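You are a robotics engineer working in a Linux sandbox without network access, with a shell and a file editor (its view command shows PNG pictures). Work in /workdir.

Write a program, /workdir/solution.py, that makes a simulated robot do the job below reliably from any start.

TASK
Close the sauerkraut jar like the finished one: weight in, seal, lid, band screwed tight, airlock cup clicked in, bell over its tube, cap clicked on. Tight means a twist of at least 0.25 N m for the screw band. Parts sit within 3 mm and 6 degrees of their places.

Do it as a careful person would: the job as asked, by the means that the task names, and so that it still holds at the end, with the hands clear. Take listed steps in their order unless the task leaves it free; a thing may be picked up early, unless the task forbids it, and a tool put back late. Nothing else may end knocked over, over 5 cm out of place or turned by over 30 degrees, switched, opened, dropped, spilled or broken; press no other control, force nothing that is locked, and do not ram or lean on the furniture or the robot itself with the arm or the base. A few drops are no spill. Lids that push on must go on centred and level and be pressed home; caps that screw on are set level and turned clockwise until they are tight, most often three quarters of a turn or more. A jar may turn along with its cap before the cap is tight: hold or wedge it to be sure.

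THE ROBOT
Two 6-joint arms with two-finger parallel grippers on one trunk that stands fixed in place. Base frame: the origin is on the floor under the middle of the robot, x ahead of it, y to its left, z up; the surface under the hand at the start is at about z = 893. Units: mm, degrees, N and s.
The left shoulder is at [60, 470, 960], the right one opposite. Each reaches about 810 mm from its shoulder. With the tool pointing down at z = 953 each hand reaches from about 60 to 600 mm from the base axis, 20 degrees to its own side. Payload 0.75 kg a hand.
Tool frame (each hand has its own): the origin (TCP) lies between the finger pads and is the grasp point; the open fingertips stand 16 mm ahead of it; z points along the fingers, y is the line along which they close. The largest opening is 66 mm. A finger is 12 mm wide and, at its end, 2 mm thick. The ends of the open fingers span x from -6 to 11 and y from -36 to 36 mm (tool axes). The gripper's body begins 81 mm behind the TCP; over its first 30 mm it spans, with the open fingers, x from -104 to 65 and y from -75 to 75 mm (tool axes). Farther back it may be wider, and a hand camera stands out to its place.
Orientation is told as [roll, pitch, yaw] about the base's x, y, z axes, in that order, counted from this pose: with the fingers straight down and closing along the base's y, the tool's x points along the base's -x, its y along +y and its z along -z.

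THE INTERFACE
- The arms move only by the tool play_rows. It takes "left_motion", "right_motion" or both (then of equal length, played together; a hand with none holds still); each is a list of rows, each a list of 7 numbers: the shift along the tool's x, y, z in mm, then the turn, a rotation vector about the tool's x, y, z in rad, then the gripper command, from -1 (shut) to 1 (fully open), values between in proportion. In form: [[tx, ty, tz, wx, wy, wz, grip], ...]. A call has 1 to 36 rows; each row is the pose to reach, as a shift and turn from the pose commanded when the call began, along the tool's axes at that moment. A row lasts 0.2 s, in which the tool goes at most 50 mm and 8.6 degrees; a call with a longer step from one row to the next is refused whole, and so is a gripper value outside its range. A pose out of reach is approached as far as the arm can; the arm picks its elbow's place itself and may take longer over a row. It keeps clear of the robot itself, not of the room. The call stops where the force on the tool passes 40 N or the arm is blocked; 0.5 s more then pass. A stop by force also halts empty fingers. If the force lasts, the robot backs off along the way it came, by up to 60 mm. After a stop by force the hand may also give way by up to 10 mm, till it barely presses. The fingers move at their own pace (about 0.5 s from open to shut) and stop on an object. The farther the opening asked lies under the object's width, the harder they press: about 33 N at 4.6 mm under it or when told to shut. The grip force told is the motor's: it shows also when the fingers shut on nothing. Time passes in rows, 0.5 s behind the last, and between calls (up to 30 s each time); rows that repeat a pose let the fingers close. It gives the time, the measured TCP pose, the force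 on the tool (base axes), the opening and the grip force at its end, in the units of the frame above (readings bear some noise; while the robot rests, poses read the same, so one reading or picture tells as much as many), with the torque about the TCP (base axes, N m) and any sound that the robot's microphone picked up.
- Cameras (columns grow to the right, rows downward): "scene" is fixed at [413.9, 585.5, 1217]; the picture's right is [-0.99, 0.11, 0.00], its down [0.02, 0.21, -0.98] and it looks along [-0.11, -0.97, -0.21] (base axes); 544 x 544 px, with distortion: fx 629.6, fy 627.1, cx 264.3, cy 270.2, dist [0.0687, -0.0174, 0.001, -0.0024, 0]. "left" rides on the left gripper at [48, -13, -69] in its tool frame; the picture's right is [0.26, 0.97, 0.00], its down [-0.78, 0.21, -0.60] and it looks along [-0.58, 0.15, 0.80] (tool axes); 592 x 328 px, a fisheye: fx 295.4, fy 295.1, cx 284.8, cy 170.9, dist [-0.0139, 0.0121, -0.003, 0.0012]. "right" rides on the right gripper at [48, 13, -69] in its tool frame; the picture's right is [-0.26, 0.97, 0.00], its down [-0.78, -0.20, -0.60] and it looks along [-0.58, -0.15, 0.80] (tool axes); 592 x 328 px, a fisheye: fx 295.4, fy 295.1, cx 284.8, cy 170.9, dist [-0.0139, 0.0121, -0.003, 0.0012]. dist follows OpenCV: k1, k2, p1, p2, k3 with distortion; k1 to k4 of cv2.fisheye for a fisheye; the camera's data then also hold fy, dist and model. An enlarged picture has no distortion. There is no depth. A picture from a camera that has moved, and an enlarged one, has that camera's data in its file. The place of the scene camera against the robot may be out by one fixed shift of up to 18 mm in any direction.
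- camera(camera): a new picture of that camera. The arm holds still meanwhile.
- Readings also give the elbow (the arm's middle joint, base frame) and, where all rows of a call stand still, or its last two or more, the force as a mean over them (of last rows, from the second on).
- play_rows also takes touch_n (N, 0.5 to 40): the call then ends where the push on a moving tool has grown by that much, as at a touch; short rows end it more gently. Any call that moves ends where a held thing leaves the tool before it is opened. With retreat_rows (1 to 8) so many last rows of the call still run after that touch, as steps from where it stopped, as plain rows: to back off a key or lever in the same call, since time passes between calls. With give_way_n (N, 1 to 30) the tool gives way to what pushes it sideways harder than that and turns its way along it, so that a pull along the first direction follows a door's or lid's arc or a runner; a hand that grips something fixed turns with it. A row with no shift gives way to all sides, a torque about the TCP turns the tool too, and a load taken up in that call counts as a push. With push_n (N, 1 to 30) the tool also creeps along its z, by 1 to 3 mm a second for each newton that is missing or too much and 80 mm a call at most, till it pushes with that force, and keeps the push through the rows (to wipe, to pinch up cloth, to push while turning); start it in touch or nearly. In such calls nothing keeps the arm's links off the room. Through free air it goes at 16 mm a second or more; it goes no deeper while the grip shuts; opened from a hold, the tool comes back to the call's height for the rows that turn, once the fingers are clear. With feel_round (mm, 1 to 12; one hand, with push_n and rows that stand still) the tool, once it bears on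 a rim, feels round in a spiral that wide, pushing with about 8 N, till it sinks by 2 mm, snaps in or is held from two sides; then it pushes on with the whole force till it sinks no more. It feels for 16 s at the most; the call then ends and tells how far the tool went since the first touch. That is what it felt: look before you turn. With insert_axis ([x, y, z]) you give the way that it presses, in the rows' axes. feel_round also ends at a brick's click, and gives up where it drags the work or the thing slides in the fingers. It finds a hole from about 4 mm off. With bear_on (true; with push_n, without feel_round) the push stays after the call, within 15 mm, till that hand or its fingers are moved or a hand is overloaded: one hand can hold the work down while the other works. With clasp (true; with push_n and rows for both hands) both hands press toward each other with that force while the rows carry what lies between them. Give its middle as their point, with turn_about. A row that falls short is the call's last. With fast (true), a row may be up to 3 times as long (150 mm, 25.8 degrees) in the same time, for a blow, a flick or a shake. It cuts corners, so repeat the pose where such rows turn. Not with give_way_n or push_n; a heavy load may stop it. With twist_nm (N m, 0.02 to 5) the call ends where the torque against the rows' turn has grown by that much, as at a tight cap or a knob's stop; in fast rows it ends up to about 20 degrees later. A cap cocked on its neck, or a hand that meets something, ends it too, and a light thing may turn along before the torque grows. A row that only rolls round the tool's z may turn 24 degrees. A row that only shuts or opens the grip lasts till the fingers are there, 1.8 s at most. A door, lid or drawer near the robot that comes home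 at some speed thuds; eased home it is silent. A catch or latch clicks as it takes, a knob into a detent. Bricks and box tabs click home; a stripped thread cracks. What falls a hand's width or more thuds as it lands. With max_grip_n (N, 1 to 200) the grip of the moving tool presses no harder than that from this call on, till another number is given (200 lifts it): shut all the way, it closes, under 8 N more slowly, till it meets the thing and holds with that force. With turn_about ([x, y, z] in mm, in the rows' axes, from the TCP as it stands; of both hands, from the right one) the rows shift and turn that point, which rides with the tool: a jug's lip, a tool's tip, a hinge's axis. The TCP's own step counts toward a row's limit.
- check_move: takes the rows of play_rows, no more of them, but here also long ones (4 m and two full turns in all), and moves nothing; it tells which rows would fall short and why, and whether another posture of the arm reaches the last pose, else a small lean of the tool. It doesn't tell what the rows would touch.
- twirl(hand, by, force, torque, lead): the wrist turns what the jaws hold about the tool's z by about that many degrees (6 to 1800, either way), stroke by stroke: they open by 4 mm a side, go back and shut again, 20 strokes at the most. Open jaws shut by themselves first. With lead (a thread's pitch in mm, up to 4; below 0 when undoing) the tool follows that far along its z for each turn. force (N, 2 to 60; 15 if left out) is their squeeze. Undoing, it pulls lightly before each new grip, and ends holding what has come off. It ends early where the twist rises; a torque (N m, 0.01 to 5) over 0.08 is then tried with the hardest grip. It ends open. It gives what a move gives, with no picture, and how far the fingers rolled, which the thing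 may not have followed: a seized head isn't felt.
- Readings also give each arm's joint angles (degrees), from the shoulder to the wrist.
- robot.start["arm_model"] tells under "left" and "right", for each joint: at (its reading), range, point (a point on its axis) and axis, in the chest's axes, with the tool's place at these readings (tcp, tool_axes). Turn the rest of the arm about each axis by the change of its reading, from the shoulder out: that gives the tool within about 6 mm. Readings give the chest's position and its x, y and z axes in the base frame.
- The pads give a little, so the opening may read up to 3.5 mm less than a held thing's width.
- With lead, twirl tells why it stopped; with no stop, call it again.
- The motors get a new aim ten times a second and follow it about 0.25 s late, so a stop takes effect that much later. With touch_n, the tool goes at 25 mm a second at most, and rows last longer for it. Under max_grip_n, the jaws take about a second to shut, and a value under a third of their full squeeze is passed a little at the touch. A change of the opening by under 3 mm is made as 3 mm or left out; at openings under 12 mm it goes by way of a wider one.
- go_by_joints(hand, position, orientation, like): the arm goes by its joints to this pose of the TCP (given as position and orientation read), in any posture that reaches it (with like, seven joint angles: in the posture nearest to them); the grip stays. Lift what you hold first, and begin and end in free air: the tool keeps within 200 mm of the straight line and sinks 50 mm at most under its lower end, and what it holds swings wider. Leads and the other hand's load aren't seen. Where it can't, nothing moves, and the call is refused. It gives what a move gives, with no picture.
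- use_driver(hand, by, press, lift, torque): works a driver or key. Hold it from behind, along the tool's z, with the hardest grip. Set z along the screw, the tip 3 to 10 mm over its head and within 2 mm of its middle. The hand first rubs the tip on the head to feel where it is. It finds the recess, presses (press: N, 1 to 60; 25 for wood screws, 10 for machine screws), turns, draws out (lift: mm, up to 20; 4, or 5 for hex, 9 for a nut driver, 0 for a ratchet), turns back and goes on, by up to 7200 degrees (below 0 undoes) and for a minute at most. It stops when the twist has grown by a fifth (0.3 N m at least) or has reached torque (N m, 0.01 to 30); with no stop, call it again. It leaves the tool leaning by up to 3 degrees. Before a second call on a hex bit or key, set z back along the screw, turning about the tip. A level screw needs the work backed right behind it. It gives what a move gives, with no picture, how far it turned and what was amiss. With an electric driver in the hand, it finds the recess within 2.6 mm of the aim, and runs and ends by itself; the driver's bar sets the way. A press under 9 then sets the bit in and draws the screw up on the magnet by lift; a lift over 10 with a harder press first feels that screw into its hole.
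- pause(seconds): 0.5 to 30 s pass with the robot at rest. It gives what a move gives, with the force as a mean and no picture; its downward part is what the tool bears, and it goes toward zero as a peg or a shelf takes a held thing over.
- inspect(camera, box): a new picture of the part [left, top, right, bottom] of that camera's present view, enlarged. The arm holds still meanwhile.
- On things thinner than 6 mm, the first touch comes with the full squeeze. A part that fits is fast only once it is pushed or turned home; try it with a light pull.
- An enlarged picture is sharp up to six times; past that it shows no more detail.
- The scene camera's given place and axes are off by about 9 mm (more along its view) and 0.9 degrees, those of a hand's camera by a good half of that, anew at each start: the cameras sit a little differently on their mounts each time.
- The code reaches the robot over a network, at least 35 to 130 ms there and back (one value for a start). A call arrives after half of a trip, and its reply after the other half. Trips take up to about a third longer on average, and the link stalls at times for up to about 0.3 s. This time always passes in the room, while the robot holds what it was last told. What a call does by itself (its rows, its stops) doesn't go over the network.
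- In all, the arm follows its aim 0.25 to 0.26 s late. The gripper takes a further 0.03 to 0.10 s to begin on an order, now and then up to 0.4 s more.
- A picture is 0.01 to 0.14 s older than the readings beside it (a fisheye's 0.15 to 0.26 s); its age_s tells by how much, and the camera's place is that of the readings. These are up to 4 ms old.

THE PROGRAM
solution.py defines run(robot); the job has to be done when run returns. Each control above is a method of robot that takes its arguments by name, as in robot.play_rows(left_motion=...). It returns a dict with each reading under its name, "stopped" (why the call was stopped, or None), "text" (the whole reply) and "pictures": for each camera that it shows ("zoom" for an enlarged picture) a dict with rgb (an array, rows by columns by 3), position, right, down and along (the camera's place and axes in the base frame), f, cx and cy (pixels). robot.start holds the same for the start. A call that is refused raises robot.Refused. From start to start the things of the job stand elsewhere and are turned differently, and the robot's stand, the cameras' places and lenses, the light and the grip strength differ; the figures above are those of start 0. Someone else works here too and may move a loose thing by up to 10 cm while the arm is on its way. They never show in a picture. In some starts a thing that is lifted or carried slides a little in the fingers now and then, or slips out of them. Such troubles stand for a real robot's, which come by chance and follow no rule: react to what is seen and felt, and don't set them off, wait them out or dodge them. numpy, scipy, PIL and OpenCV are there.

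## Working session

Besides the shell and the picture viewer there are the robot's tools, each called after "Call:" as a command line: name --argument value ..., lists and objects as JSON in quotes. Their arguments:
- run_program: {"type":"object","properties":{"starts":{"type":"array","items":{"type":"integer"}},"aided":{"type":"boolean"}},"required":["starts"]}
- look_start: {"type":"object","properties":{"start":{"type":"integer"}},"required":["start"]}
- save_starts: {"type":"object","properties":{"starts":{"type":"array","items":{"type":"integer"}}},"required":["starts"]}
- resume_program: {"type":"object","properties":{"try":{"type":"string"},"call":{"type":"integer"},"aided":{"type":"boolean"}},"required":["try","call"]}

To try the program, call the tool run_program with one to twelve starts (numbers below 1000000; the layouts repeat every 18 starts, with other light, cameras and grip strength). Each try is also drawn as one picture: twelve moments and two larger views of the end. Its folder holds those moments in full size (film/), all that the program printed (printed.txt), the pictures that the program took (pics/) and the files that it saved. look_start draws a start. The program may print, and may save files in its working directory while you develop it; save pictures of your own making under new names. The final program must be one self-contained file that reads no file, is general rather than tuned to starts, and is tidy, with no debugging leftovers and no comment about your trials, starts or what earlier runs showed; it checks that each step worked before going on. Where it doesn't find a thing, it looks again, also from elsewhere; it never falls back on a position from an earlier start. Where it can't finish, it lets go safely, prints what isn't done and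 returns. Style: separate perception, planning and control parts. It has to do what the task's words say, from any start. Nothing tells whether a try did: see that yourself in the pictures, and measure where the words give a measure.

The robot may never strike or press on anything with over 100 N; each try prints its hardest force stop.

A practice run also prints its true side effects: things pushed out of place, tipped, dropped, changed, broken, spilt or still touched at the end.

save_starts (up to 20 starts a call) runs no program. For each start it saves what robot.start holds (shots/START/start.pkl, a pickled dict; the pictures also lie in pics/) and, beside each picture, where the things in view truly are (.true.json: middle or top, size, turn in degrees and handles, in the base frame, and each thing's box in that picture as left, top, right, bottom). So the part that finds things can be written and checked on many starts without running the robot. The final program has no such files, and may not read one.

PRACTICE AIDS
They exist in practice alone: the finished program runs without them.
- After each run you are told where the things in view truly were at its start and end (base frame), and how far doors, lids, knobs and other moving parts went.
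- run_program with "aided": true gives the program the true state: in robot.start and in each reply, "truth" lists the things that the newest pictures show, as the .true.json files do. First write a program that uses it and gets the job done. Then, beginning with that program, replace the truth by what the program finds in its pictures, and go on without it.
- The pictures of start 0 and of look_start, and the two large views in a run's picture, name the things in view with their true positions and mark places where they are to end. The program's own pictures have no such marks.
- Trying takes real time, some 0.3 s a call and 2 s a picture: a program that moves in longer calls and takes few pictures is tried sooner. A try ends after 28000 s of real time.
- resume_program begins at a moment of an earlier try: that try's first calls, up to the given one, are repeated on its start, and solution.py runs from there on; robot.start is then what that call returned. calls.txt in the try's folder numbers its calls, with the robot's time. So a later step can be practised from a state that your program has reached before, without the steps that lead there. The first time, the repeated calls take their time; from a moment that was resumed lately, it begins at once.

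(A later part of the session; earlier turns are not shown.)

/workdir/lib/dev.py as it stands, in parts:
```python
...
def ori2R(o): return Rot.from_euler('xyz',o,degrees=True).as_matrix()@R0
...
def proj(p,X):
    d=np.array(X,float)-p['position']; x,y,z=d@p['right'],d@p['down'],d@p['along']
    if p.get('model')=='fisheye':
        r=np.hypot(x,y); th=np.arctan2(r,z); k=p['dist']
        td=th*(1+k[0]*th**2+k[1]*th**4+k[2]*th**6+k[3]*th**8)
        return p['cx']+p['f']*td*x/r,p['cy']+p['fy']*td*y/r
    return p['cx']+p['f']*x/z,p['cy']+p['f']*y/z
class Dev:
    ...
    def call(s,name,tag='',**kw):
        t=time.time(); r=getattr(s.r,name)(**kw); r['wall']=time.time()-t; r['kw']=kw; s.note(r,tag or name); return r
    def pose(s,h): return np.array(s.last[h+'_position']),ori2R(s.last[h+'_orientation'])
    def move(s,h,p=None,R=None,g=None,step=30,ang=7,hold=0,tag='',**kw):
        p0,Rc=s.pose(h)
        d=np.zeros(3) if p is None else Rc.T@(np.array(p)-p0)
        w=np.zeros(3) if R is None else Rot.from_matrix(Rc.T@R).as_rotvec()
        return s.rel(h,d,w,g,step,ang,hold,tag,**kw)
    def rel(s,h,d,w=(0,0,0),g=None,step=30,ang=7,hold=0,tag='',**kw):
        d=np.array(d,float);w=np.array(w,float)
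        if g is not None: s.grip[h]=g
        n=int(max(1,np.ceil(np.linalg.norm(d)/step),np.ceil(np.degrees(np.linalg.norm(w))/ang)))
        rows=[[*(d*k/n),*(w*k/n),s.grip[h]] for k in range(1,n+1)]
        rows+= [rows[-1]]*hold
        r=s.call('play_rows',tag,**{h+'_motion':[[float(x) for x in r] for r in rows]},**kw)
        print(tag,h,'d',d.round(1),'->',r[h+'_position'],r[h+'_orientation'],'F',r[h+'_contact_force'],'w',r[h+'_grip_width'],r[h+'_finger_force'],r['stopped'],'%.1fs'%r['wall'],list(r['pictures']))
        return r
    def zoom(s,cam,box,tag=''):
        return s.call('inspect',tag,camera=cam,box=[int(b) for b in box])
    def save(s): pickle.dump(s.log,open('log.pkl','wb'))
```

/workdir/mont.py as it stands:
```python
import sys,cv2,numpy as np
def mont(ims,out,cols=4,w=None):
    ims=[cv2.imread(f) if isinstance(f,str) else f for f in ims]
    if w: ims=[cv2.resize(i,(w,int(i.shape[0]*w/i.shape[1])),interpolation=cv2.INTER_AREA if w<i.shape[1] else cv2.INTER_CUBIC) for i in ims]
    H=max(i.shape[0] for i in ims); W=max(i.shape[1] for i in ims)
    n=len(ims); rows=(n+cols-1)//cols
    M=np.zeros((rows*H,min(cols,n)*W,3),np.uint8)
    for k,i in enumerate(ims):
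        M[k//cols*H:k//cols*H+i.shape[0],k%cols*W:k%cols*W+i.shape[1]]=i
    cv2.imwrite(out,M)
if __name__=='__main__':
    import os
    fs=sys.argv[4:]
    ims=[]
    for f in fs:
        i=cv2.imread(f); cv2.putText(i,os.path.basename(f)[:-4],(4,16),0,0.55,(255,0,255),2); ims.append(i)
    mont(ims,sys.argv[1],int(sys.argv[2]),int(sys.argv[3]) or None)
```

```bash
cd /workdir; d=$(ls -d runs/* | tail -1); cat $d/printed.txt | cut -c1-420; ls $d $d/pics | head -40; cat $d/calls.txt | head -5
```

```text
 left d [-28.6 -74.6 145.2] -> [313.6, 138.3, 1004.5] [-0.3, -0.1, 0.1] F [0.2, 0.4, 2.8] w 65.9 0.0 None 1.1s []
time_s: 2.2
left_position: [313.6, 138.3, 1004.5]
left_orientation: [-0.3, -0.1, 0.1]
left_contact_force: [0.2, 0.4, 2.8]
left_mean force: [0.81, -0.29, 3.61]
left_wrist_torque: [0.25, 0.13, 0.0]
left_grip_width: 65.9
left_finger_force: 0.0
left_joint angles: [52.6, 11.7, 0.0, 85.6, 0.1, 82.5, 52.6]
left_elbow: [132.2, 375.0, 1241.9]
right_position: [278.9, -74.3, 1146.6]
right_orientation: [-0.8, 0.4, 0.3]
right_contact_force: [-5.5, -9.3, -7.5]
right_mean force: [-5.75, -9.75, -8.18]
right_wrist_torque: [0.19, -0.03, 0.03]
right_grip_width: 65.9
right_finger_force: 0.0
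right_joint angles: [61.0, 28.9, 0.0, 30.5, 0.0, 121.5, 60.7]
right_elbow: [155.0, -297.1, 1194.0]
left joints allow a turn about the tool's z of: [220.0, -120.0]
chest position: [0.1, 0.1, 960.0]
chest axes: [[1.0, 0.0, 0.0], [0.0, 1.0, 0.0], [0.0, 0.0, 1.0]]
['stopped', 'text', 'time_s', 'left_position', 'left_orientation', 'left_contact_force', 'left_mean force', 'left_wrist_torque', 'left_grip_width', 'left_finger_force', 'left_joint angles', 'left_elbow', 'right_position', 'right_orientation', 'right_contact_force', 'right_mean force', 'right_wrist_torque', 'right_grip_width', 'right_finger_force', 'right_joint angles', 'right_elbow', "left joints allow a turn about t
 left d [ 2.6 -0.3  4.5] -> [310.6, 137.7, 997.6] [-0.1, 0.0, 0.1] F [2.4, -1.4, 3.1] w 65.9 0.0 None 0.6s []
 left d [-0.4  0.3 -2.4] -> [310.6, 137.7, 997.5] [-0.1, 0.0, 0.2] F [0.1, 0.0, 0.4] w 65.9 0.1 None 0.6s []
 left d [-0.4  0.4 47.5] -> [310.5, 137.3, 954.7] [0.0, 0.0, -0.1] F [0.2, -0.5, 4.0] w 65.9 0.1 None 0.7s []
 left d [-0.5  0.7  4.7] -> [310.3, 137.9, 949.8] [0.0, 0.0, -0.1] F [0.2, -1.7, 3.7] w 65.9 0.1 None 0.8s []
taken 0.7386109828948975 ['stopped', 'text', 'taken', 'truth', 'pictures', 'wall', 'kw']
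0.47 times; it has an f, cx and cy of its own 0.6469283103942871 {'position': array([ 262.7,  125.8, 1019.4]), 'right': array([-2.537e-01,  9.673e-01, -8.000e-04]), 'down': array([0.7761, 0.204 , 0.5968]), 'along': array([ 0.5774,  0.1509, -0.8024]), 'f': 138.0, 'cx': 295.8, 'cy': 295.8, 'age_s': 0.219, 'rgb': (592, 592, 3)}
1.55 times; it has an f, cx and cy of its own 0.587566614151001 {'position': array([ 262.7,  125.8, 1019.3]), 'right': array([-2.537e-01,  9.673e-01, -7.000e-04]), 'down': array([0.7761, 0.204 , 0.5968]), 'along': array([ 0.5774,  0.1509, -0.8024]), 'f': 457.7, 'cx': 258.7, 'cy': 397.3, 'age_s': 0.219, 'rgb': (592, 592, 3)}
3.46 times; it has an f, cx and cy of its own 0.5368609428405762 {'position': array([ 262.7,  125.8, 1019.3]), 'right': array([-2.537e-01,  9.673e-01, -6.000e-04]), 'down': array([0.7761, 0.2039, 0.5968]), 'along': array([ 0.5774,  0.1509, -0.8024]), 'f': 1022.4, 'cx': 253.8, 'cy': 595.0, 'age_s': 0.219, 'rgb': (592, 592, 3)}
5.05 times; it has an f, cx and cy of its own 0.5436410903930664 {'position': array([ 262.7,  125.8, 1019.3]), 'right': array([-2.537e-01,  9.673e-01, -6.000e-04]), 'down': array([0.7761, 0.2039, 0.5967]), 'along': array([ 0.5774,  0.151 , -0.8024]), 'f': 1492.2, 'cx': 717.8, 'cy': 696.8, 'age_s': 0.209, 'rgb': (592, 592, 3)}
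 left d [0. 0. 0.] -> [310.2, 138.2, 949.3] [0.1, 0.0, -0.1] F [1.5, -0.6, 2.9] w 49.9 0.1 None 0.7s []
 left d [0. 0. 0.] -> [310.1, 138.5, 948.2] [0.2, 0.1, -0.1] F [-1.0, 1.1, 2.5] w 33.0 0.1 None 0.8s []
 left d [0. 0. 0.] -> [311.0, 138.4, 947.7] [0.2, -0.1, -0.1] F [2.4, -3.1, 3.7] w 16.0 0.1 None 0.8s []
 left d [0. 0. 0.] -> [311.0, 138.6, 947.5] [0.3, -0.2, 0.0] F [-1.4, 2.1, 0.2] w 0.0 25.2 None 0.7s []
left hand would fall short: row 1 (row 1: joint 5 at its end (1 is at the shoulder); short by 1.0 mm and 22.0 degrees; no clear posture reaches the last pose from here; it does with the tool turned by [0.0, 0.0, 15.0] degrees about the base axes)
 left d [1. 0. 0.] -> [310.6, 138.4, 947.4] [0.3, -0.1, 0.0] F [-0.8, 1.6, 0.9] w 0.0 25.3 None 0.5s []
 left d [1. 0. 0.] -> [309.9, 138.0, 947.6] [0.3, -0.1, 0.0] F [0.9, 0.1, 0.8] w 0.0 24.9 None 0.5s []
 left d [1. 0. 0.] -> [309.2, 138.8, 946.7] [0.5, 0.0, 0.0] F [2.9, -2.9, 1.1] w 0.0 25.2 None 0.7s []
 left d [1. 0. 0.] -> [308.5, 138.4, 946.3] [0.5, 0.0, 0.0] F [3.5, -3.5, 1.5] w 0.0 25.0 None 0.4s []
 left d [1. 0. 0.] -> [307.1, 138.5, 945.5] [0.7, 0.1, 0.0] F [3.5, -3.9, 1.4] w 0.0 24.7 None 0.5s []
 left d [1. 0. 0.] -> [305.2, 138.3, 944.5] [0.8, 0.2, 0.0] F [4.0, -5.7, 0.5] w 0.0 25.0 None 0.5s []
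 left d [1. 0. 0.] -> [305.1, 138.4, 944.4] [0.8, 0.2, -0.1] F [4.7, -5.2, 1.3] w 0.0 24.9 None 0.4s []
 left d [1. 0. 0.] -> [304.1, 138.4, 944.0] [0.9, 0.3, 0.0] F [3.7, -5.0, 1.3] w 0.0 25.0 None 0.4s []
 left d [-1.  0.  0.] -> [304.0, 138.5, 943.9] [0.9, 0.3, -0.1] F [4.5, -5.7, 0.9] w 0.0 24.7 None 0.7s []
 left d [-1.  0.  0.] -> [304.0, 138.5, 943.9] [0.9, 0.3, -0.1] F [1.1, -1.5, -0.5] w 0.0 25.3 None 0.5s []
 left d [-1.  0.  0.] -> [304.0, 138.5, 944.0] [0.9, 0.3, -0.1] F [-0.4, 0.4, -0.7] w 0.0 25.2 None 0.5s []
 left d [-1.  0.  0.] -> [304.0, 138.5, 944.0] [0.9, 0.3, -0.2] F [1.0, -2.5, -0.2] w 0.0 25.6 None 0.5s []
 left d [-1.  0.  0.] -> [304.6, 138.8, 944.1] [0.9, 0.3, -0.2] F [-1.5, 1.9, -1.3] w 0.0 25.2 None 0.5s []
 left d [-1.  0.  0.] -> [305.6, 139.5, 944.4] [0.9, 0.3, -0.1] F [-2.0, 1.4, -0.3] w 0.0 25.0 None 0.5s []
 left d [-1.  0.  0.] -> [306.4, 139.9, 944.1] [0.9, 0.3, -0.1] F [-3.9, 4.5, -2.5] w 0.0 25.0 None 0.7s []
 left d [-1.  0.  0.] -> [308.4, 139.4, 945.7] [0.7, 0.1, -0.1] F [-5.4, 6.7, -2.1] w 0.0 25.0 None 0.5s []
runs/005_start3:
calls.txt
film
film.png
log.pkl
pics
printed.txt
solution.py

runs/005_start3/pics:
000_left.json
000_left.png
000_right.json
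000_right.png
000_scene.json
000_scene.png
007_left.json
007_left.png
008_zoom.json
008_zoom.png
009_zoom.json
009_zoom.png
010_zoom.json
010_zoom.png
011_zoom.json
011_zoom.png
013_zoom.json
013_zoom.png
016_zoom.json
016_zoom.png
018_zoom.json
018_zoom.png
020_zoom.json
020_zoom.png
1 2.2 s play_rows
2 3.4 s play_rows
3 4.5 s play_rows
4 5.9 s play_rows
5 7.1 s play_rows
```

```bash
cd /workdir; d=runs/005_start3; python3 mont.py v/a.png 3 500 $d/pics/007_left.png $d/pics/*zoom.png
```

```text
(no output)
```

View /workdir/v/a.png

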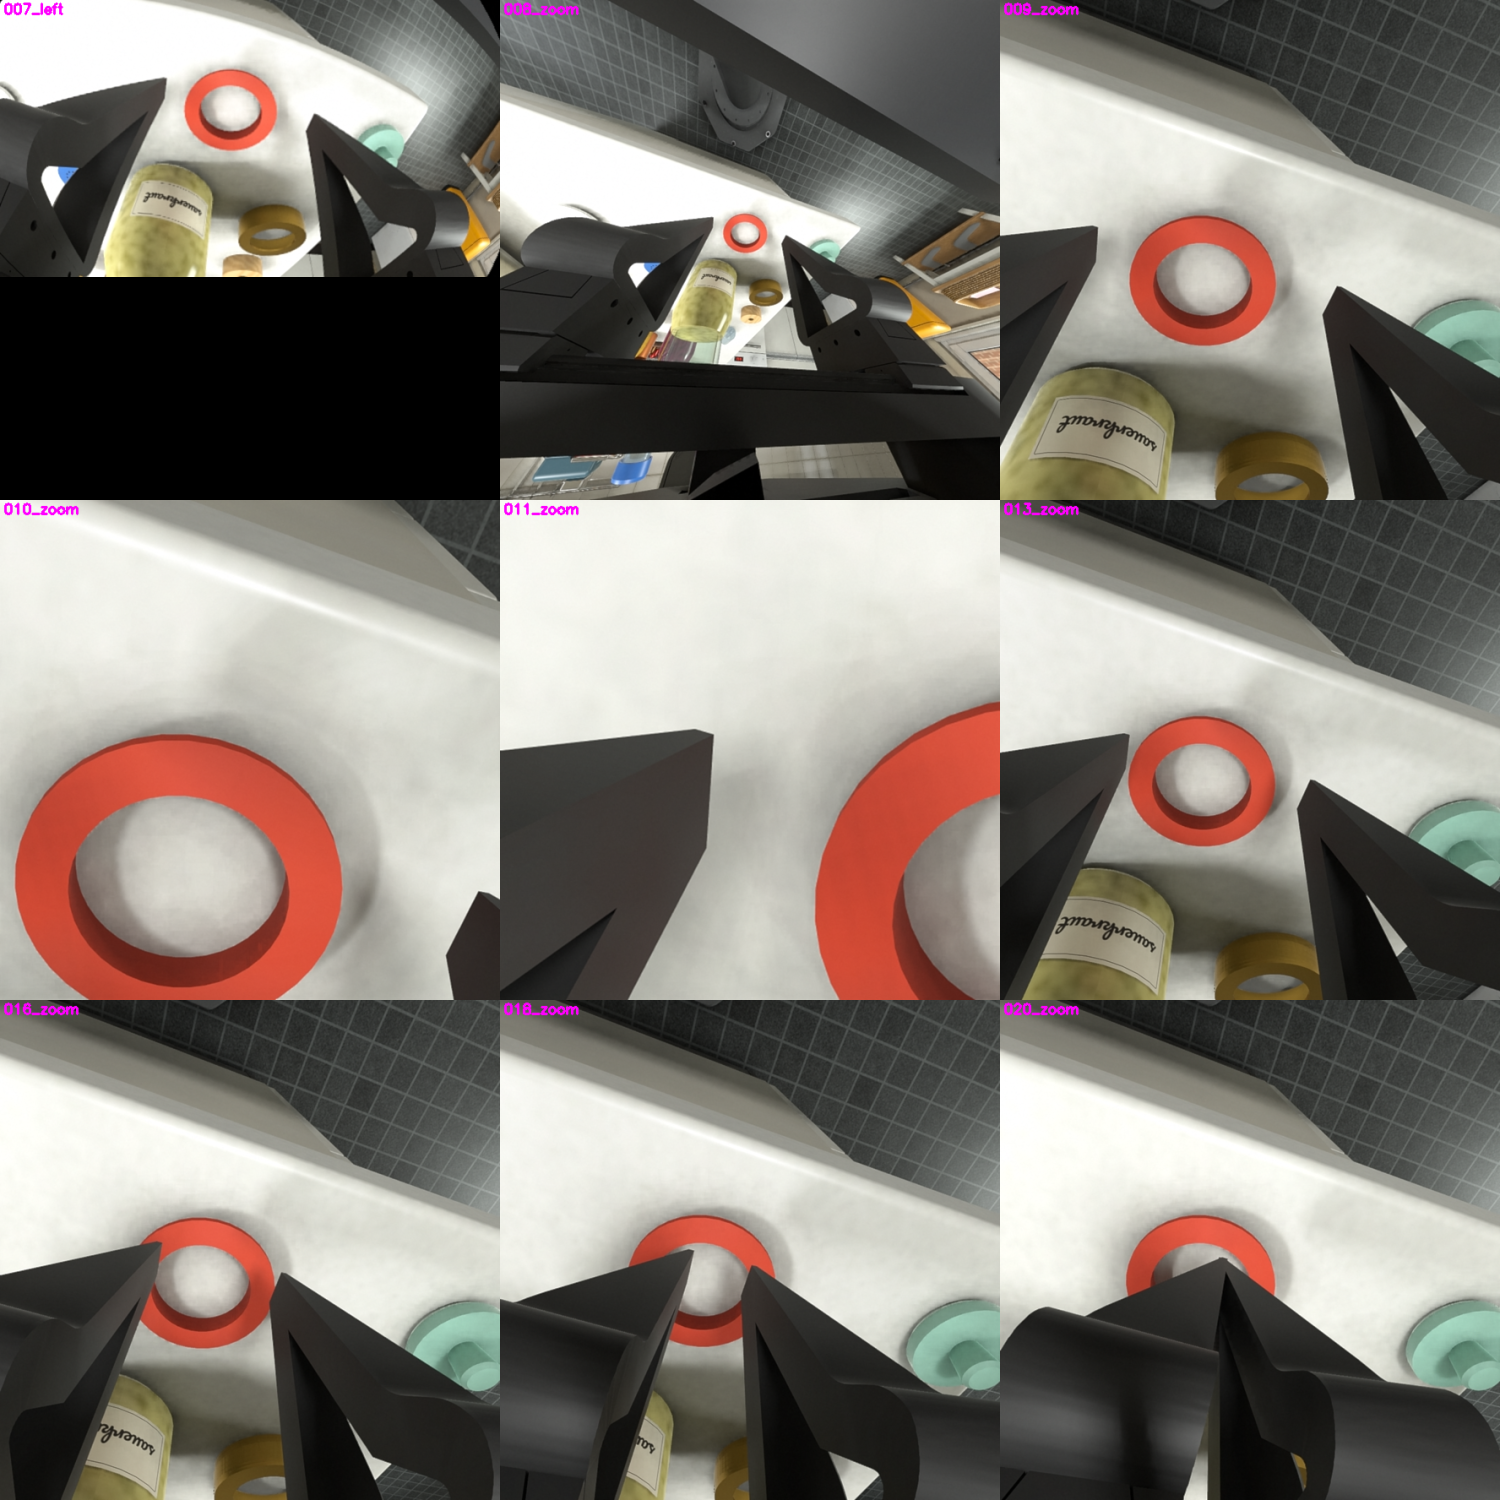

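```bash
cd /workdir; sed -i 's/^        print(tag,h,/        if getattr(s,"verbose",0): print(tag,h,/' lib/dev.py; cat > solution.py <<'E'
import sys; sys.path.insert(0,'/workdir/lib')
from dev import *
def run(robot):
    D=Dev(robot); T=D.truth
    p=robot.start['pictures']['scene']
    P=np.array([330,100,1060.])
    D.move('right',[250,-400,1100])
    a=P-p['position']; yaw=np.degrees(np.arctan2(a[1],a[0]))+90
    for dy,g in ((0,1),(-90,1),(-90,-0.3)):
        R=ori2R([0,0,yaw+dy])
        for k in range(2): D.move('left',P,R,hold=2,g=g)
        q,_=D.pose('left')
        for c,h in ((q+[0,0,105],175),(q+[0,0,30],70)):
            u,v=proj(p,c); D.zoom('scene',[max(0,u-h),max(0,v-h),min(544,u+h),min(544,v+h)])
    D.save()
E
```

```text
(no output)
```

Call:
run_program --starts '[0]'

```text
start 0: the program ran to its end; ended at 13 s after 13 calls; force stops 0; side effects: none; picture: runs/006_start0/film.png
truly, at the start (base frame, mm): sauerkraut jar middle [480.0, -112.0, 955.0], turned 111.0 degrees; pickle weight middle [347.0, -34.0, 906.0], turned 177.0 degrees; jar seal middle [332.0, -145.0, 898.0], turned -82.0 degrees; airlock lid middle [413.0, -291.0, 904.0], turned 121.0 degrees; airlock bell middle [407.0, -53.0, 908.0], turned 25.0 degrees; screw band middle [455.0, 27.0, 902.0], turned 176.0 degrees; airlock cup middle [546.0, -32.0, 910.0], turned 84.0 degrees; dust cap middle [414.0, -195.0, 899.0], turned 171.0 degrees; airlock stand middle [532.0, 10.0, 903.0], turned 180.0 degrees; waffle iron lid middle [470.0, -449.0, 982.0], turned to -0.0 degrees (shut 0.0, open 100.0); finished kraut jar middle [620.0, -130.0, 992.0], turned -135.0 degrees; waffle iron dial middle [528.0, -363.0, 929.0], turned to 0.0 degrees (shut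 0.0, open 90.0); waffle iron middle [470.0, -466.0, 929.0], turned 180.0 degrees; batter jug middle [634.0, -259.0, 943.0], turned 110.0 degrees
truly, at the end (base frame, mm): sauerkraut jar middle [480.0, -112.0, 955.0], turned 111.0 degrees; pickle weight middle [347.0, -34.0, 906.0], turned 177.0 degrees; jar seal middle [332.0, -145.0, 898.0], turned -82.0 degrees; airlock lid middle [413.0, -291.0, 904.0], turned 121.0 degrees; airlock bell middle [407.0, -53.0, 908.0], turned 25.0 degrees; screw band middle [455.0, 27.0, 902.0], turned 176.0 degrees; airlock cup middle [546.0, -32.0, 910.0], turned 84.0 degrees; dust cap middle [414.0, -195.0, 899.0], turned 171.0 degrees; waffle iron lid middle [470.0, -449.0, 982.0], turned to -0.0 degrees (shut 0.0, open 100.0); airlock stand middle [532.0, 10.0, 903.0], turned 180.0 degrees; waffle iron middle [470.0, -466.0, 929.0], turned 180.0 degrees; waffle iron dial middle [528.0, -363.0, 929.0], turned to 0.0 degrees (shut 0.0, open 90.0); finished kraut jar middle [620.0, -130.0, 992.0], turned -135.0 degrees; batter jug middle [634.0, -259.0, 943.0], turned 110.0 degrees
truly, parts that move: waffle iron lid turns from 0 (shut) to 100 (open) degrees: -0 at the start, -0 to -0 on the way, -0 at the end; waffle iron dial turns from 0 (shut) to 90 (open) degrees: 0 at the start, 0 to 0 on the way, 0 at the end
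```

```bash
cd /workdir; d=$(ls -d runs/* | tail -1); cat > g.py <<E
import sys; sys.path.insert(0,'lib')
from dev import *
import cv2
from mont import mont
L=pickle.load(open('$d/log.pkl','rb')); ims=[];k=0
for tag,r in L:
    if 'left_position' in r: last=r
    if 'zoom' in r['pictures']:
        p=r['pictures']['zoom']; P=np.array(last['left_position']);R=ori2R(last['left_orientation'])
        ax=R[:,0] if k<2 else R[:,1]
        # rectify on the tool's plane
        S=2 if k%2==0 else 5
        half=150 if k%2==0 else 60
        z0=-260 if k%2==0 else -90
        u,v=np.meshgrid(np.arange(600)/S-half,np.arange(600)/S+z0)
        X=P+u[...,None]*ax+v[...,None]*R[:,2]-p['position']
        mx=p['cx']+p['f']*(X@p['right'])/(X@p['along']);my=p['cy']+p['f']*(X@p['down'])/(X@p['along'])
        im=cv2.remap(p['rgb'][...,::-1].copy(),mx.astype('f4'),my.astype('f4'),cv2.INTER_LINEAR)
        im=(255*(im/255.)**0.55).astype('u1')
        st=20 if k%2==0 else 10
        for g in range(-300,300,st):
            x=int((g+half)*S);y=int((g-z0)*S)
            o=im.copy();cv2.line(o,(x,0),(x,600),(0,255,0),1);cv2.line(o,(0,y),(600,y),(0,255,0),1);im=cv2.addWeighted(o,.3,im,.7,0)
            cv2.putText(im,str(g),(x-10,595),0,.35,(0,0,255),1);cv2.putText(im,str(g),(0,y+4),0,.35,(0,0,255),1)
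        ims.append(im);k+=1
mont([ims[i] for i in (0,2,4,1,3,5)],'v/a.png',3)
E
python3 g.py
```

```text
(no output)
```

View /workdir/v/a.png

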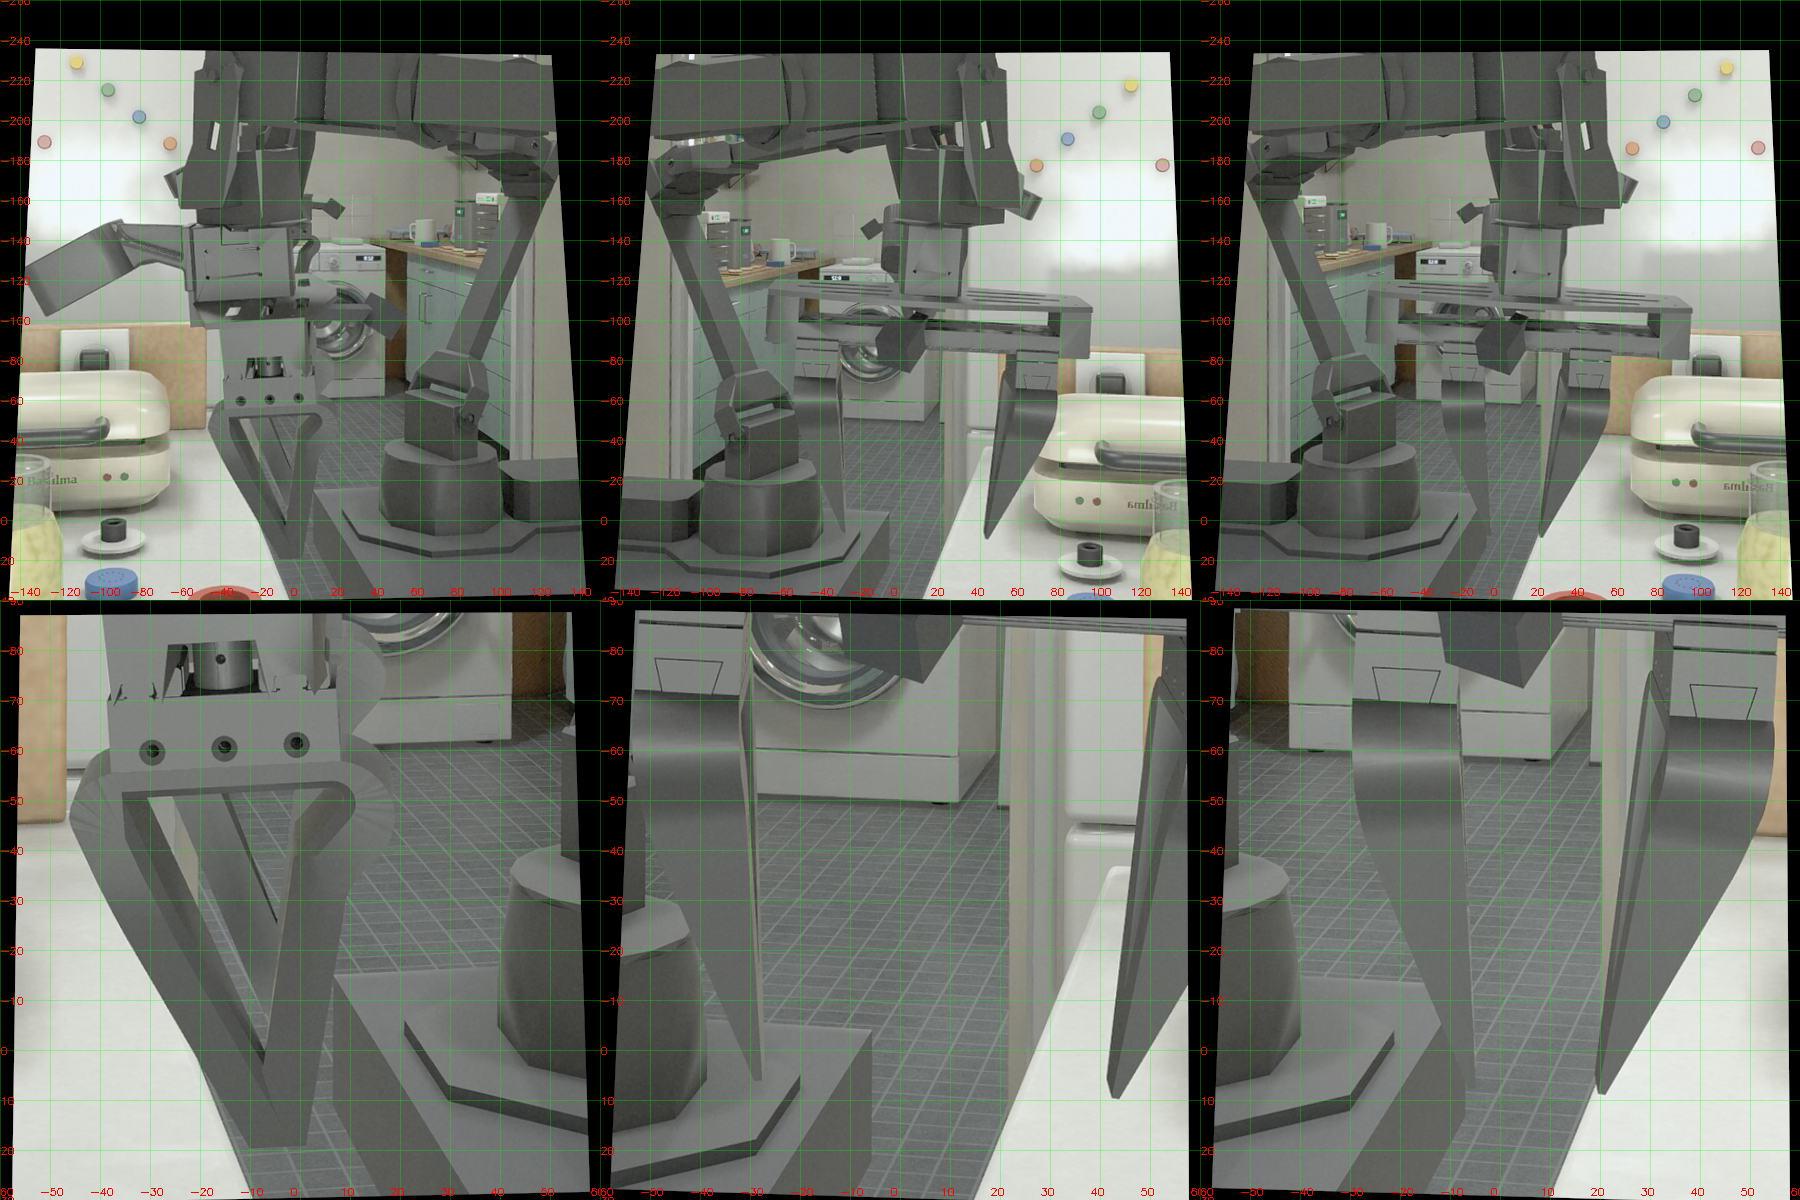

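```bash
cd /workdir
cat > lib/core.py <<'E'
import cv2
import numpy as np
from scipy.spatial.transform import Rotation

UP = np.array([0.0, 0.0, 1.0])
TOOL_DOWN = np.diag([-1.0, 1.0, -1.0])


# ---------------------------------------------------------------- geometry

def unit(v):
    v = np.asarray(v, float)
    return v / np.maximum(np.linalg.norm(v, axis=-1, keepdims=True), 1e-12)


def turn(rotvec):
    return Rotation.from_rotvec(rotvec).as_matrix()


def turn_of(matrix):
    return Rotation.from_matrix(matrix).as_rotvec()


def angle_between(a, b):
    return float(np.degrees(np.arccos(np.clip(unit(a) @ unit(b), -1, 1))))


def shortest_turn(a, b):
    """The rotation that takes direction a to direction b."""
    return turn(unit(np.cross(a, b)) * np.radians(angle_between(a, b)))


def across(axis):
    """Two unit vectors square to an axis."""
    u = unit(np.cross(axis, np.eye(3)[np.argmin(np.abs(axis))]))
    return u, np.cross(axis, u)


class Pose:
    """A rigid frame: position p and axes R (as columns)."""

    def __init__(self, p=(0, 0, 0), R=np.eye(3)):
        self.p, self.R = np.array(p, float), np.array(R, float)

    def __matmul__(self, other):
        return Pose(self.p + self.R @ other.p, self.R @ other.R)

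    def inverse(self):
        return Pose(-self.R.T @ self.p, self.R.T)

    def apply(self, points):
        return np.asarray(points, float) @ self.R.T + self.p

    def local(self, points):
        return (np.asarray(points, float) - self.p) @ self.R

    def shifted(self, shift):
        return Pose(self.p + shift, self.R)

    def turned(self, R, about):
        return Pose(about + R @ (self.p - about), R @ self.R)

    def toward(self, other, share):
        return Pose(self.p + share * (other.p - self.p), self.R @ turn(share * turn_of(self.R.T @ other.R)))

    def gap(self, other):
        """Distance (mm) and angle (degrees) to another pose."""
        return (float(np.linalg.norm(other.p - self.p)),
                float(np.degrees(np.linalg.norm(turn_of(self.R.T @ other.R)))))


def tool_axes(heading, lean):
    """Tool axes with level finger line, leaning toward a heading (degrees)."""
    return Rotation.from_euler("yz", [-lean, heading], degrees=True).as_matrix() @ TOOL_DOWN


def read_pose(reply, hand):
    R = Rotation.from_euler("xyz", reply[hand + "_orientation"], degrees=True).as_matrix()
    return Pose(reply[hand + "_position"], R @ TOOL_DOWN)


class Kinematics:
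    """One arm: waist, shoulder, elbow and a three-joint wrist."""

    def __init__(self, start, hand):
        model = start["arm_model"][hand]
        chest = Pose(start["chest position"], np.array(start["chest axes"]).T)
        self.joints = [i for i, (lo, hi) in enumerate(model["range"]) if hi > lo]
        self.range = np.array(model["range"])[self.joints]
        self.points = chest.apply(np.array(model["point"])[self.joints])
        self.axes = unit(np.array(model["axis"])[self.joints] @ chest.R.T)
        self.tool = read_pose(start, hand)
        self.points, self.axes, self.tool = self.chain(-np.array(model["at"])[self.joints])
        self.shoulder = self.points[1]
        self.upper = self.points[2] - self.points[1]
        self.fore = self.points[4] - self.points[2]
        self.wrist = self.tool.local(self.points[4])
        self.span = np.linalg.norm(self.upper) + np.linalg.norm(self.fore)

    def chain(self, angles):
        """The joints' points and axes and the tool's pose at these angles."""
        frame, points, axes = Pose(), [], []
        for point, axis, angle in zip(self.points, self.axes, angles):
            points.append(frame.apply(point))
            axes.append(frame.R @ axis)
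            R = turn(axis * np.radians(angle))
            frame = frame @ Pose(point - R @ point, R)
        return np.array(points), np.array(axes), frame @ self.tool

    def solve(self, pose):
        """Joint angles (elbow up, wrist bent down) for a pose and the reach to spare (mm)."""
        to_wrist = pose.apply(self.wrist) - self.shoulder
        l1, l2 = np.linalg.norm(self.upper), np.linalg.norm(self.fore)
        distance = np.linalg.norm(to_wrist)
        d = np.clip(distance, 100, self.span - 1e-3)
        ahead = unit(np.cross(self.axes[1], UP))
        waist = np.arctan2(np.cross(ahead, to_wrist) @ self.axes[0], ahead @ to_wrist)
        rise = np.arcsin(to_wrist[2] / distance)
        upper = rise + np.arccos((l1 * l1 + d * d - l2 * l2) / (2 * l1 * d))
        fore = rise - np.arccos((l2 * l2 + d * d - l1 * l1) / (2 * l2 * d))
        shoulder = np.arctan2(self.upper[2], self.upper @ ahead) - upper
        elbow = np.arctan2(self.fore[2], self.fore @ ahead) - fore - shoulder
        rest = (turn(self.axes[0] * waist) @ turn(self.axes[1] * (shoulder + elbow))).T @ pose.R @ self.tool.R.T
        a, b = self.axes[3], self.axes[4]
        basis = np.array([np.cross(b, a), b, a])
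        m = basis @ rest @ basis.T
        wrist = [np.arctan2(m[1, 2], m[0, 2]), np.arccos(np.clip(m[2, 2], -1, 1)),
                 np.arctan2(m[2, 1], -m[2, 0]) * np.sign(self.axes[5] @ a)]
        return np.degrees([waist, shoulder, elbow, *wrist]), self.span - distance


# ---------------------------------------------------------------- perception: pictures and shapes

class View:
    """An enlarged (pinhole) picture and the pose of its camera."""

    def __init__(self, picture, pose):
        self.rgb = np.asarray(picture["rgb"], np.uint8)
        self.f, self.centre = picture["f"], np.array([picture["cx"], picture["cy"]])
        self.pose = pose
        self.size = np.array(self.rgb.shape[1::-1])
        self.smooth = cv2.GaussianBlur(self.rgb.astype(np.float32), (0, 0), 0.9)

    def project(self, points):
        q = self.pose.local(points)
        return self.centre + self.f * q[..., :2] / np.maximum(q[..., 2:], 1e-3)

    def rays(self, pixels):
        q = (np.asarray(pixels, float) - self.centre) / self.f
        return unit(np.concatenate([q, np.ones(q.shape[:-1] + (1,))], -1)) @ self.pose.R.T

    def inside(self, pixels, margin=0):
        return np.all((pixels >= margin) & (pixels <= self.size - 1 - margin), axis=-1)

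    def sample(self, image, pixels):
        pixels = np.asarray(pixels, np.float32)
        return cv2.remap(image, pixels[..., 0], pixels[..., 1], cv2.INTER_LINEAR, borderMode=cv2.BORDER_REPLICATE)


def camera_pose(picture):
    axes = np.array([picture["right"], picture["down"], picture["along"]], float).T
    return Pose(picture["position"], Rotation.from_matrix(axes).as_matrix())
E
cat > t.py <<'E'
import sys; sys.path.insert(0,'lib')
from core import *
import pickle
L=pickle.load(open('runs/006_start0/log.pkl','rb'))
st=L[0][1]
for h in('left','right'):
    K=Kinematics(st,h); print(K.points.round(1),K.axes.round(3),K.tool.p,K.tool.R.round(3),K.wrist)
    for tag,r in L[:4]+L[5:6]:
        if h+'_position' not in r: continue
        T=read_pose(r,h); q=np.array(r[h+'_joint angles'])[K.joints]
        print(q,K.solve(T)[0].round(1),np.round(K.chain(q)[2].gap(T),2))
    c=read_pose(st,h).inverse()@camera_pose(st['pictures'][h]); print(c.p,c.R.T.round(4))
print(tool_axes(0,30).round(2))
for s in range(1,4):
    st=pickle.load(open(f'shots/{s}/start.pkl','rb'));c=read_pose(st,'left').inverse()@camera_pose(st['pictures']['left']); print(c.p,c.R.T.round(3).ravel())
E
python3 t.py
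```

```text
[[  60.1  470.   912. ]
 [  60.1  470.   960.1]
 [ 119.6  469.9 1260.1]
 [ 119.6  470.  1460.1]
 [ 119.6  469.9 1560.1]
 [ 119.6  470.  1664.9]] [[ 0.  0. -1.]
 [ 0.  1.  0.]
 [ 0.  1. -0.]
 [ 0.  0. -1.]
 [ 0.  1.  0.]
 [ 0. -0. -1.]] [ 119.48389081  469.83880967 1759.94850365] [[ 1.     0.001 -0.001]
 [-0.001  1.     0.001]
 [ 0.001 -0.001  1.   ]] [-7.82031676e-02  2.32224856e-01 -1.99824430e+02]
[6.110e+01 3.040e+01 2.820e+01 1.000e-01 1.224e+02 6.090e+01] [6.110e+01 3.040e+01 2.820e+01 1.000e-01 1.224e+02 6.090e+01] [0.33 0.07]
[6.110e+01 3.040e+01 2.810e+01 1.000e-01 1.224e+02 6.090e+01] [ 61.   30.2  28.5   0.2 122.2  60.9] [0.43 0.09]
[53.7 21.1 62.7  0.  97.3 43.9] [53.7 21.  62.7  0.1 97.3 43.8] [0.62 0.13]
[53.7 20.4 62.8  0.  97.1 43.9] [53.8 20.3 62.9  0.1 97.  43.9] [0.71 0.08]
[ 48.0602412  -12.59566063 -69.56588639] [[ 2.557e-01  9.668e-01 -3.000e-04]
 [-7.762e-01  2.051e-01 -5.961e-01]
 [-5.763e-01  1.527e-01  8.029e-01]]
[[  59.9 -470.   912.1]
 [  59.9 -470.   960.1]
 [ 119.5 -470.  1260.1]
 [ 119.5 -470.  1460.1]
 [ 119.5 -470.  1560.2]
 [ 119.5 -470.  1665. ]] [[ 0.  0.  1.]
 [ 0.  1.  0.]
 [ 0.  1.  0.]
 [ 0.  0.  1.]
 [ 0.  1.  0.]
 [ 0. -0.  1.]] [ 119.42879803 -470.11256741 1760.08315602] [[ 1.    -0.001 -0.001]
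 [ 0.001  1.     0.001]
 [ 0.001 -0.001  1.   ]] [  -0.24226207    0.21550968 -199.92305045]
[ 50.1   9.5  61.    0.  110.4  50. ] [ 50.1   9.5  61.    0.  110.4  50. ] [0.36 0.06]
[ 20.1 -28.4 109.2   0.2 100.   20.1] [ 2.020e+01 -2.840e+01  1.091e+02  1.000e-01  1.000e+02  2.010e+01] [0.27 0.07]
[ 20.  -28.5 109.3   0.2  99.9  20. ] [ 20.1 -28.4 109.3   0.2 100.   20.1] [0.49 0.18]
[ 20.  -28.5 109.3   0.2  99.9  20. ] [ 20.  -28.4 109.3   0.2 100.   20. ] [0.25 0.18]
[ 47.40558487  12.57473903 -69.32442904] [[-2.553e-01  9.669e-01  4.000e-04]
 [-7.767e-01 -2.049e-01 -5.957e-01]
 [-5.758e-01 -1.524e-01  8.032e-01]]
[[-0.87  0.    0.5 ]
 [ 0.    1.    0.  ]
 [-0.5   0.   -0.87]]
[ 48.23906231 -12.51834386 -69.52304607] [ 0.257  0.966 -0.002 -0.775  0.205 -0.597 -0.577  0.155  0.802]
[ 47.3816035  -13.05637093 -69.32968215] [ 0.258  0.966 -0.001 -0.775  0.206 -0.597 -0.577  0.155  0.802]
[ 47.70559389 -12.35555433 -69.43742931] [ 0.257  0.967  0.002 -0.775  0.207 -0.597 -0.578  0.152  0.802]
```

```bash
cd /workdir; cat > lib/dev2.py <<'E'
from core import *
import pickle, time
from dev import Dev, proj, ori2R
def fish_box(pic,T,mount,pts,pad=6,minsize=60):
    P=T@mount
    p=dict(pic,position=P.p,right=P.R[:,0],down=P.R[:,1],along=P.R[:,2])
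    uv=np.array([proj(p,x) for x in pts]); lo,hi=uv.min(0)-pad,uv.max(0)+pad
    c=(lo+hi)/2; h=np.maximum((hi-lo)/2,minsize/2); lo,hi=np.maximum(c-h,0),np.minimum(c+h,[592,328])
    return [int(lo[0]),int(lo[1]),int(hi[0]),int(hi[1])]
def ball(c,r): return [np.array(c)+r*s*e for e in np.eye(3) for s in(1,-1)]
def grip_points():
    P=[]
    def box(x,y,z,n=4):
        P.extend([[a,b,c] for a in np.linspace(*x,n) for b in np.linspace(*y,7) for c in np.linspace(*z,3)])
    box((-26,26),(-76,76),(-111,-81)); box((38,66),(-27,27),(-95,-67)); box((-118,-30),(-24,24),(-140,-95),6)
    box((-32,34),(-56,56),(-81,-45)); box((-18,20),(-48,48),(-45,-15)); box((-6,11),(-37,37),(-15,16)); box((-35,35),(-35,35),(-230,-111))
    return np.array(P)
GP=grip_points()
def clearance(T,truth):
    X=T.apply(GP); d=X[:,2].min()-893
    for n,t in truth.items():
        if 'size' not in t or t['centre'][2]<890 or t['centre'][2]>1100: continue
        r=max(t['size'][:2])/2; top=t['foot_top_z'][1]
        if n=='waffle iron': r=150; top=1005
        if n=='airlock cup': r=36
        a=np.linalg.norm(X[:,:2]-t['centre'][:2],axis=1)-r; b=X[:,2]-top
        d=min(d,np.where((a>0)&(b>0),np.hypot(a,b),np.maximum(a,b)).min())
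    return d
class Dev2(Dev):
    def __init__(s,robot):
        super().__init__(robot); st=robot.start
        s.K={h:Kinematics(st,h) for h in('left','right')}
        s.mount={h:read_pose(st,h).inverse()@camera_pose(st['pictures'][h]) for h in s.K}
        s.cmd={h:read_pose(st,h) for h in s.K}
    def T(s,h): return read_pose(s.last,h)
    def go(s,h,goals,g=None,hold=2,step=35,ang=7,tag='',**kw):
        if isinstance(goals,Pose): goals=[goals]
        if g is not None: s.grip[h]=g
        path=[];a=s.cmd[h]
        for b in goals:
            d,an=a.gap(b); n=int(max(1,np.ceil(d/step),np.ceil(an/ang)))
            path+=[a.toward(b,k/n) for k in range(1,n+1)]; a=b
        path+=[a]*hold
        while path:
            part,path=path[:36],path[36:]
            inv=s.cmd[h].inverse()
            rows=[[float(x) for x in (*(inv@q).p,*turn_of((inv@q).R),s.grip[h])] for q in part]
            r=s.call('play_rows',tag,**{h+'_motion':rows},**kw)
            s.cmd[h]=part[-1]; r['cmd']=(part[-1].p,part[-1].R)
            if r['stopped']: print('STOP',tag,r['stopped']); s.cmd[h]=s.T(h); break
        return r
    def look(s,h,pts,tag='',**kw):
        b=fish_box(s.r.start['pictures'][h],s.T(h),s.mount[h],pts,**kw)
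        if b[2]-b[0]<20 or b[3]-b[1]<20: return None
        return s.zoom(h,b,tag)
E
cat > solution.py <<'E'
import sys; sys.path.insert(0,'/workdir/lib')
from dev2 import *
def run(robot):
    D=Dev2(robot); T=D.truth; rng=np.random.default_rng(int(robot.start['left_position'][0]*10))
    park={'left':Pose([230,400,1150],tool_axes(-20,0)),'right':Pose([230,-400,1150],tool_axes(20,0))}
    for h in('left','right'):
        o='left' if h=='right' else 'right'
        D.go(o,park[o])
        sh=D.K[h].shoulder
        first=True
        for n in ["pickle weight","jar seal","airlock lid","screw band","airlock cup","airlock bell","dust cap","sauerkraut jar"]:
            c=np.array(T[n]['centre'],float); isjar=n=='sauerkraut jar'
            if isjar: c[2]=1018
            d=c-sh; hd=np.degrees(np.arctan2(d[1],d[0]))
            if np.linalg.norm(d[:2])>(760 if isjar else 690): continue
            got=0
            for k in range(60):
                R=tool_axes(hd+rng.uniform(-45,45),rng.uniform(0,60 if isjar else 50))
                P=Pose(c+UP*rng.uniform(15,45)-R[:,2]*rng.uniform(20,50),R)
                if D.K[h].solve(P)[1]<8 or clearance(P,T)<25: continue
                H=Pose(P.p,P.R)
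                H.p[2]=1120
                while D.K[h].solve(H)[1]<8: H.p[:2]-=5*unit(d[:2])
                path=[D.cmd[h].toward(H,s) for s in np.linspace(0,1,8)]+[H.toward(P,s) for s in np.linspace(0,1,8)]
                if min(clearance(q,T) for q in path)<22: continue
                D.go(h,[H,P],hold=3,tag='view '+n)
                if isjar:
                    D.look(h,ball(c-UP*10,42),tag=h+'|'+n,pad=15); D.look(h,ball(c-UP*10,42)+ball(c-UP*110,40),tag=h+'|'+n,pad=15)
                else: D.look(h,ball(c,max(T[n]['size'])/2+8),tag=h+'|'+n,pad=12)
                D.zoom(h,[60,0,530,250],tag=h+'|wide')
                if first:
                    first=False
                    for g in (1,0.5,0,-0.5):
                        D.go(h,P,g=g,hold=4); D.zoom(h,[160,50,410,220],tag=h+'|fingers'); D.zoom(h,[60,50,520,320],tag=h+'|fingerswide')
                    D.go(h,P,g=1,hold=4)
                D.go(h,H)
                got+=1
                if got==2: break
        D.go(h,park[h])
    D.save()
E
```

```text
(no output)
```

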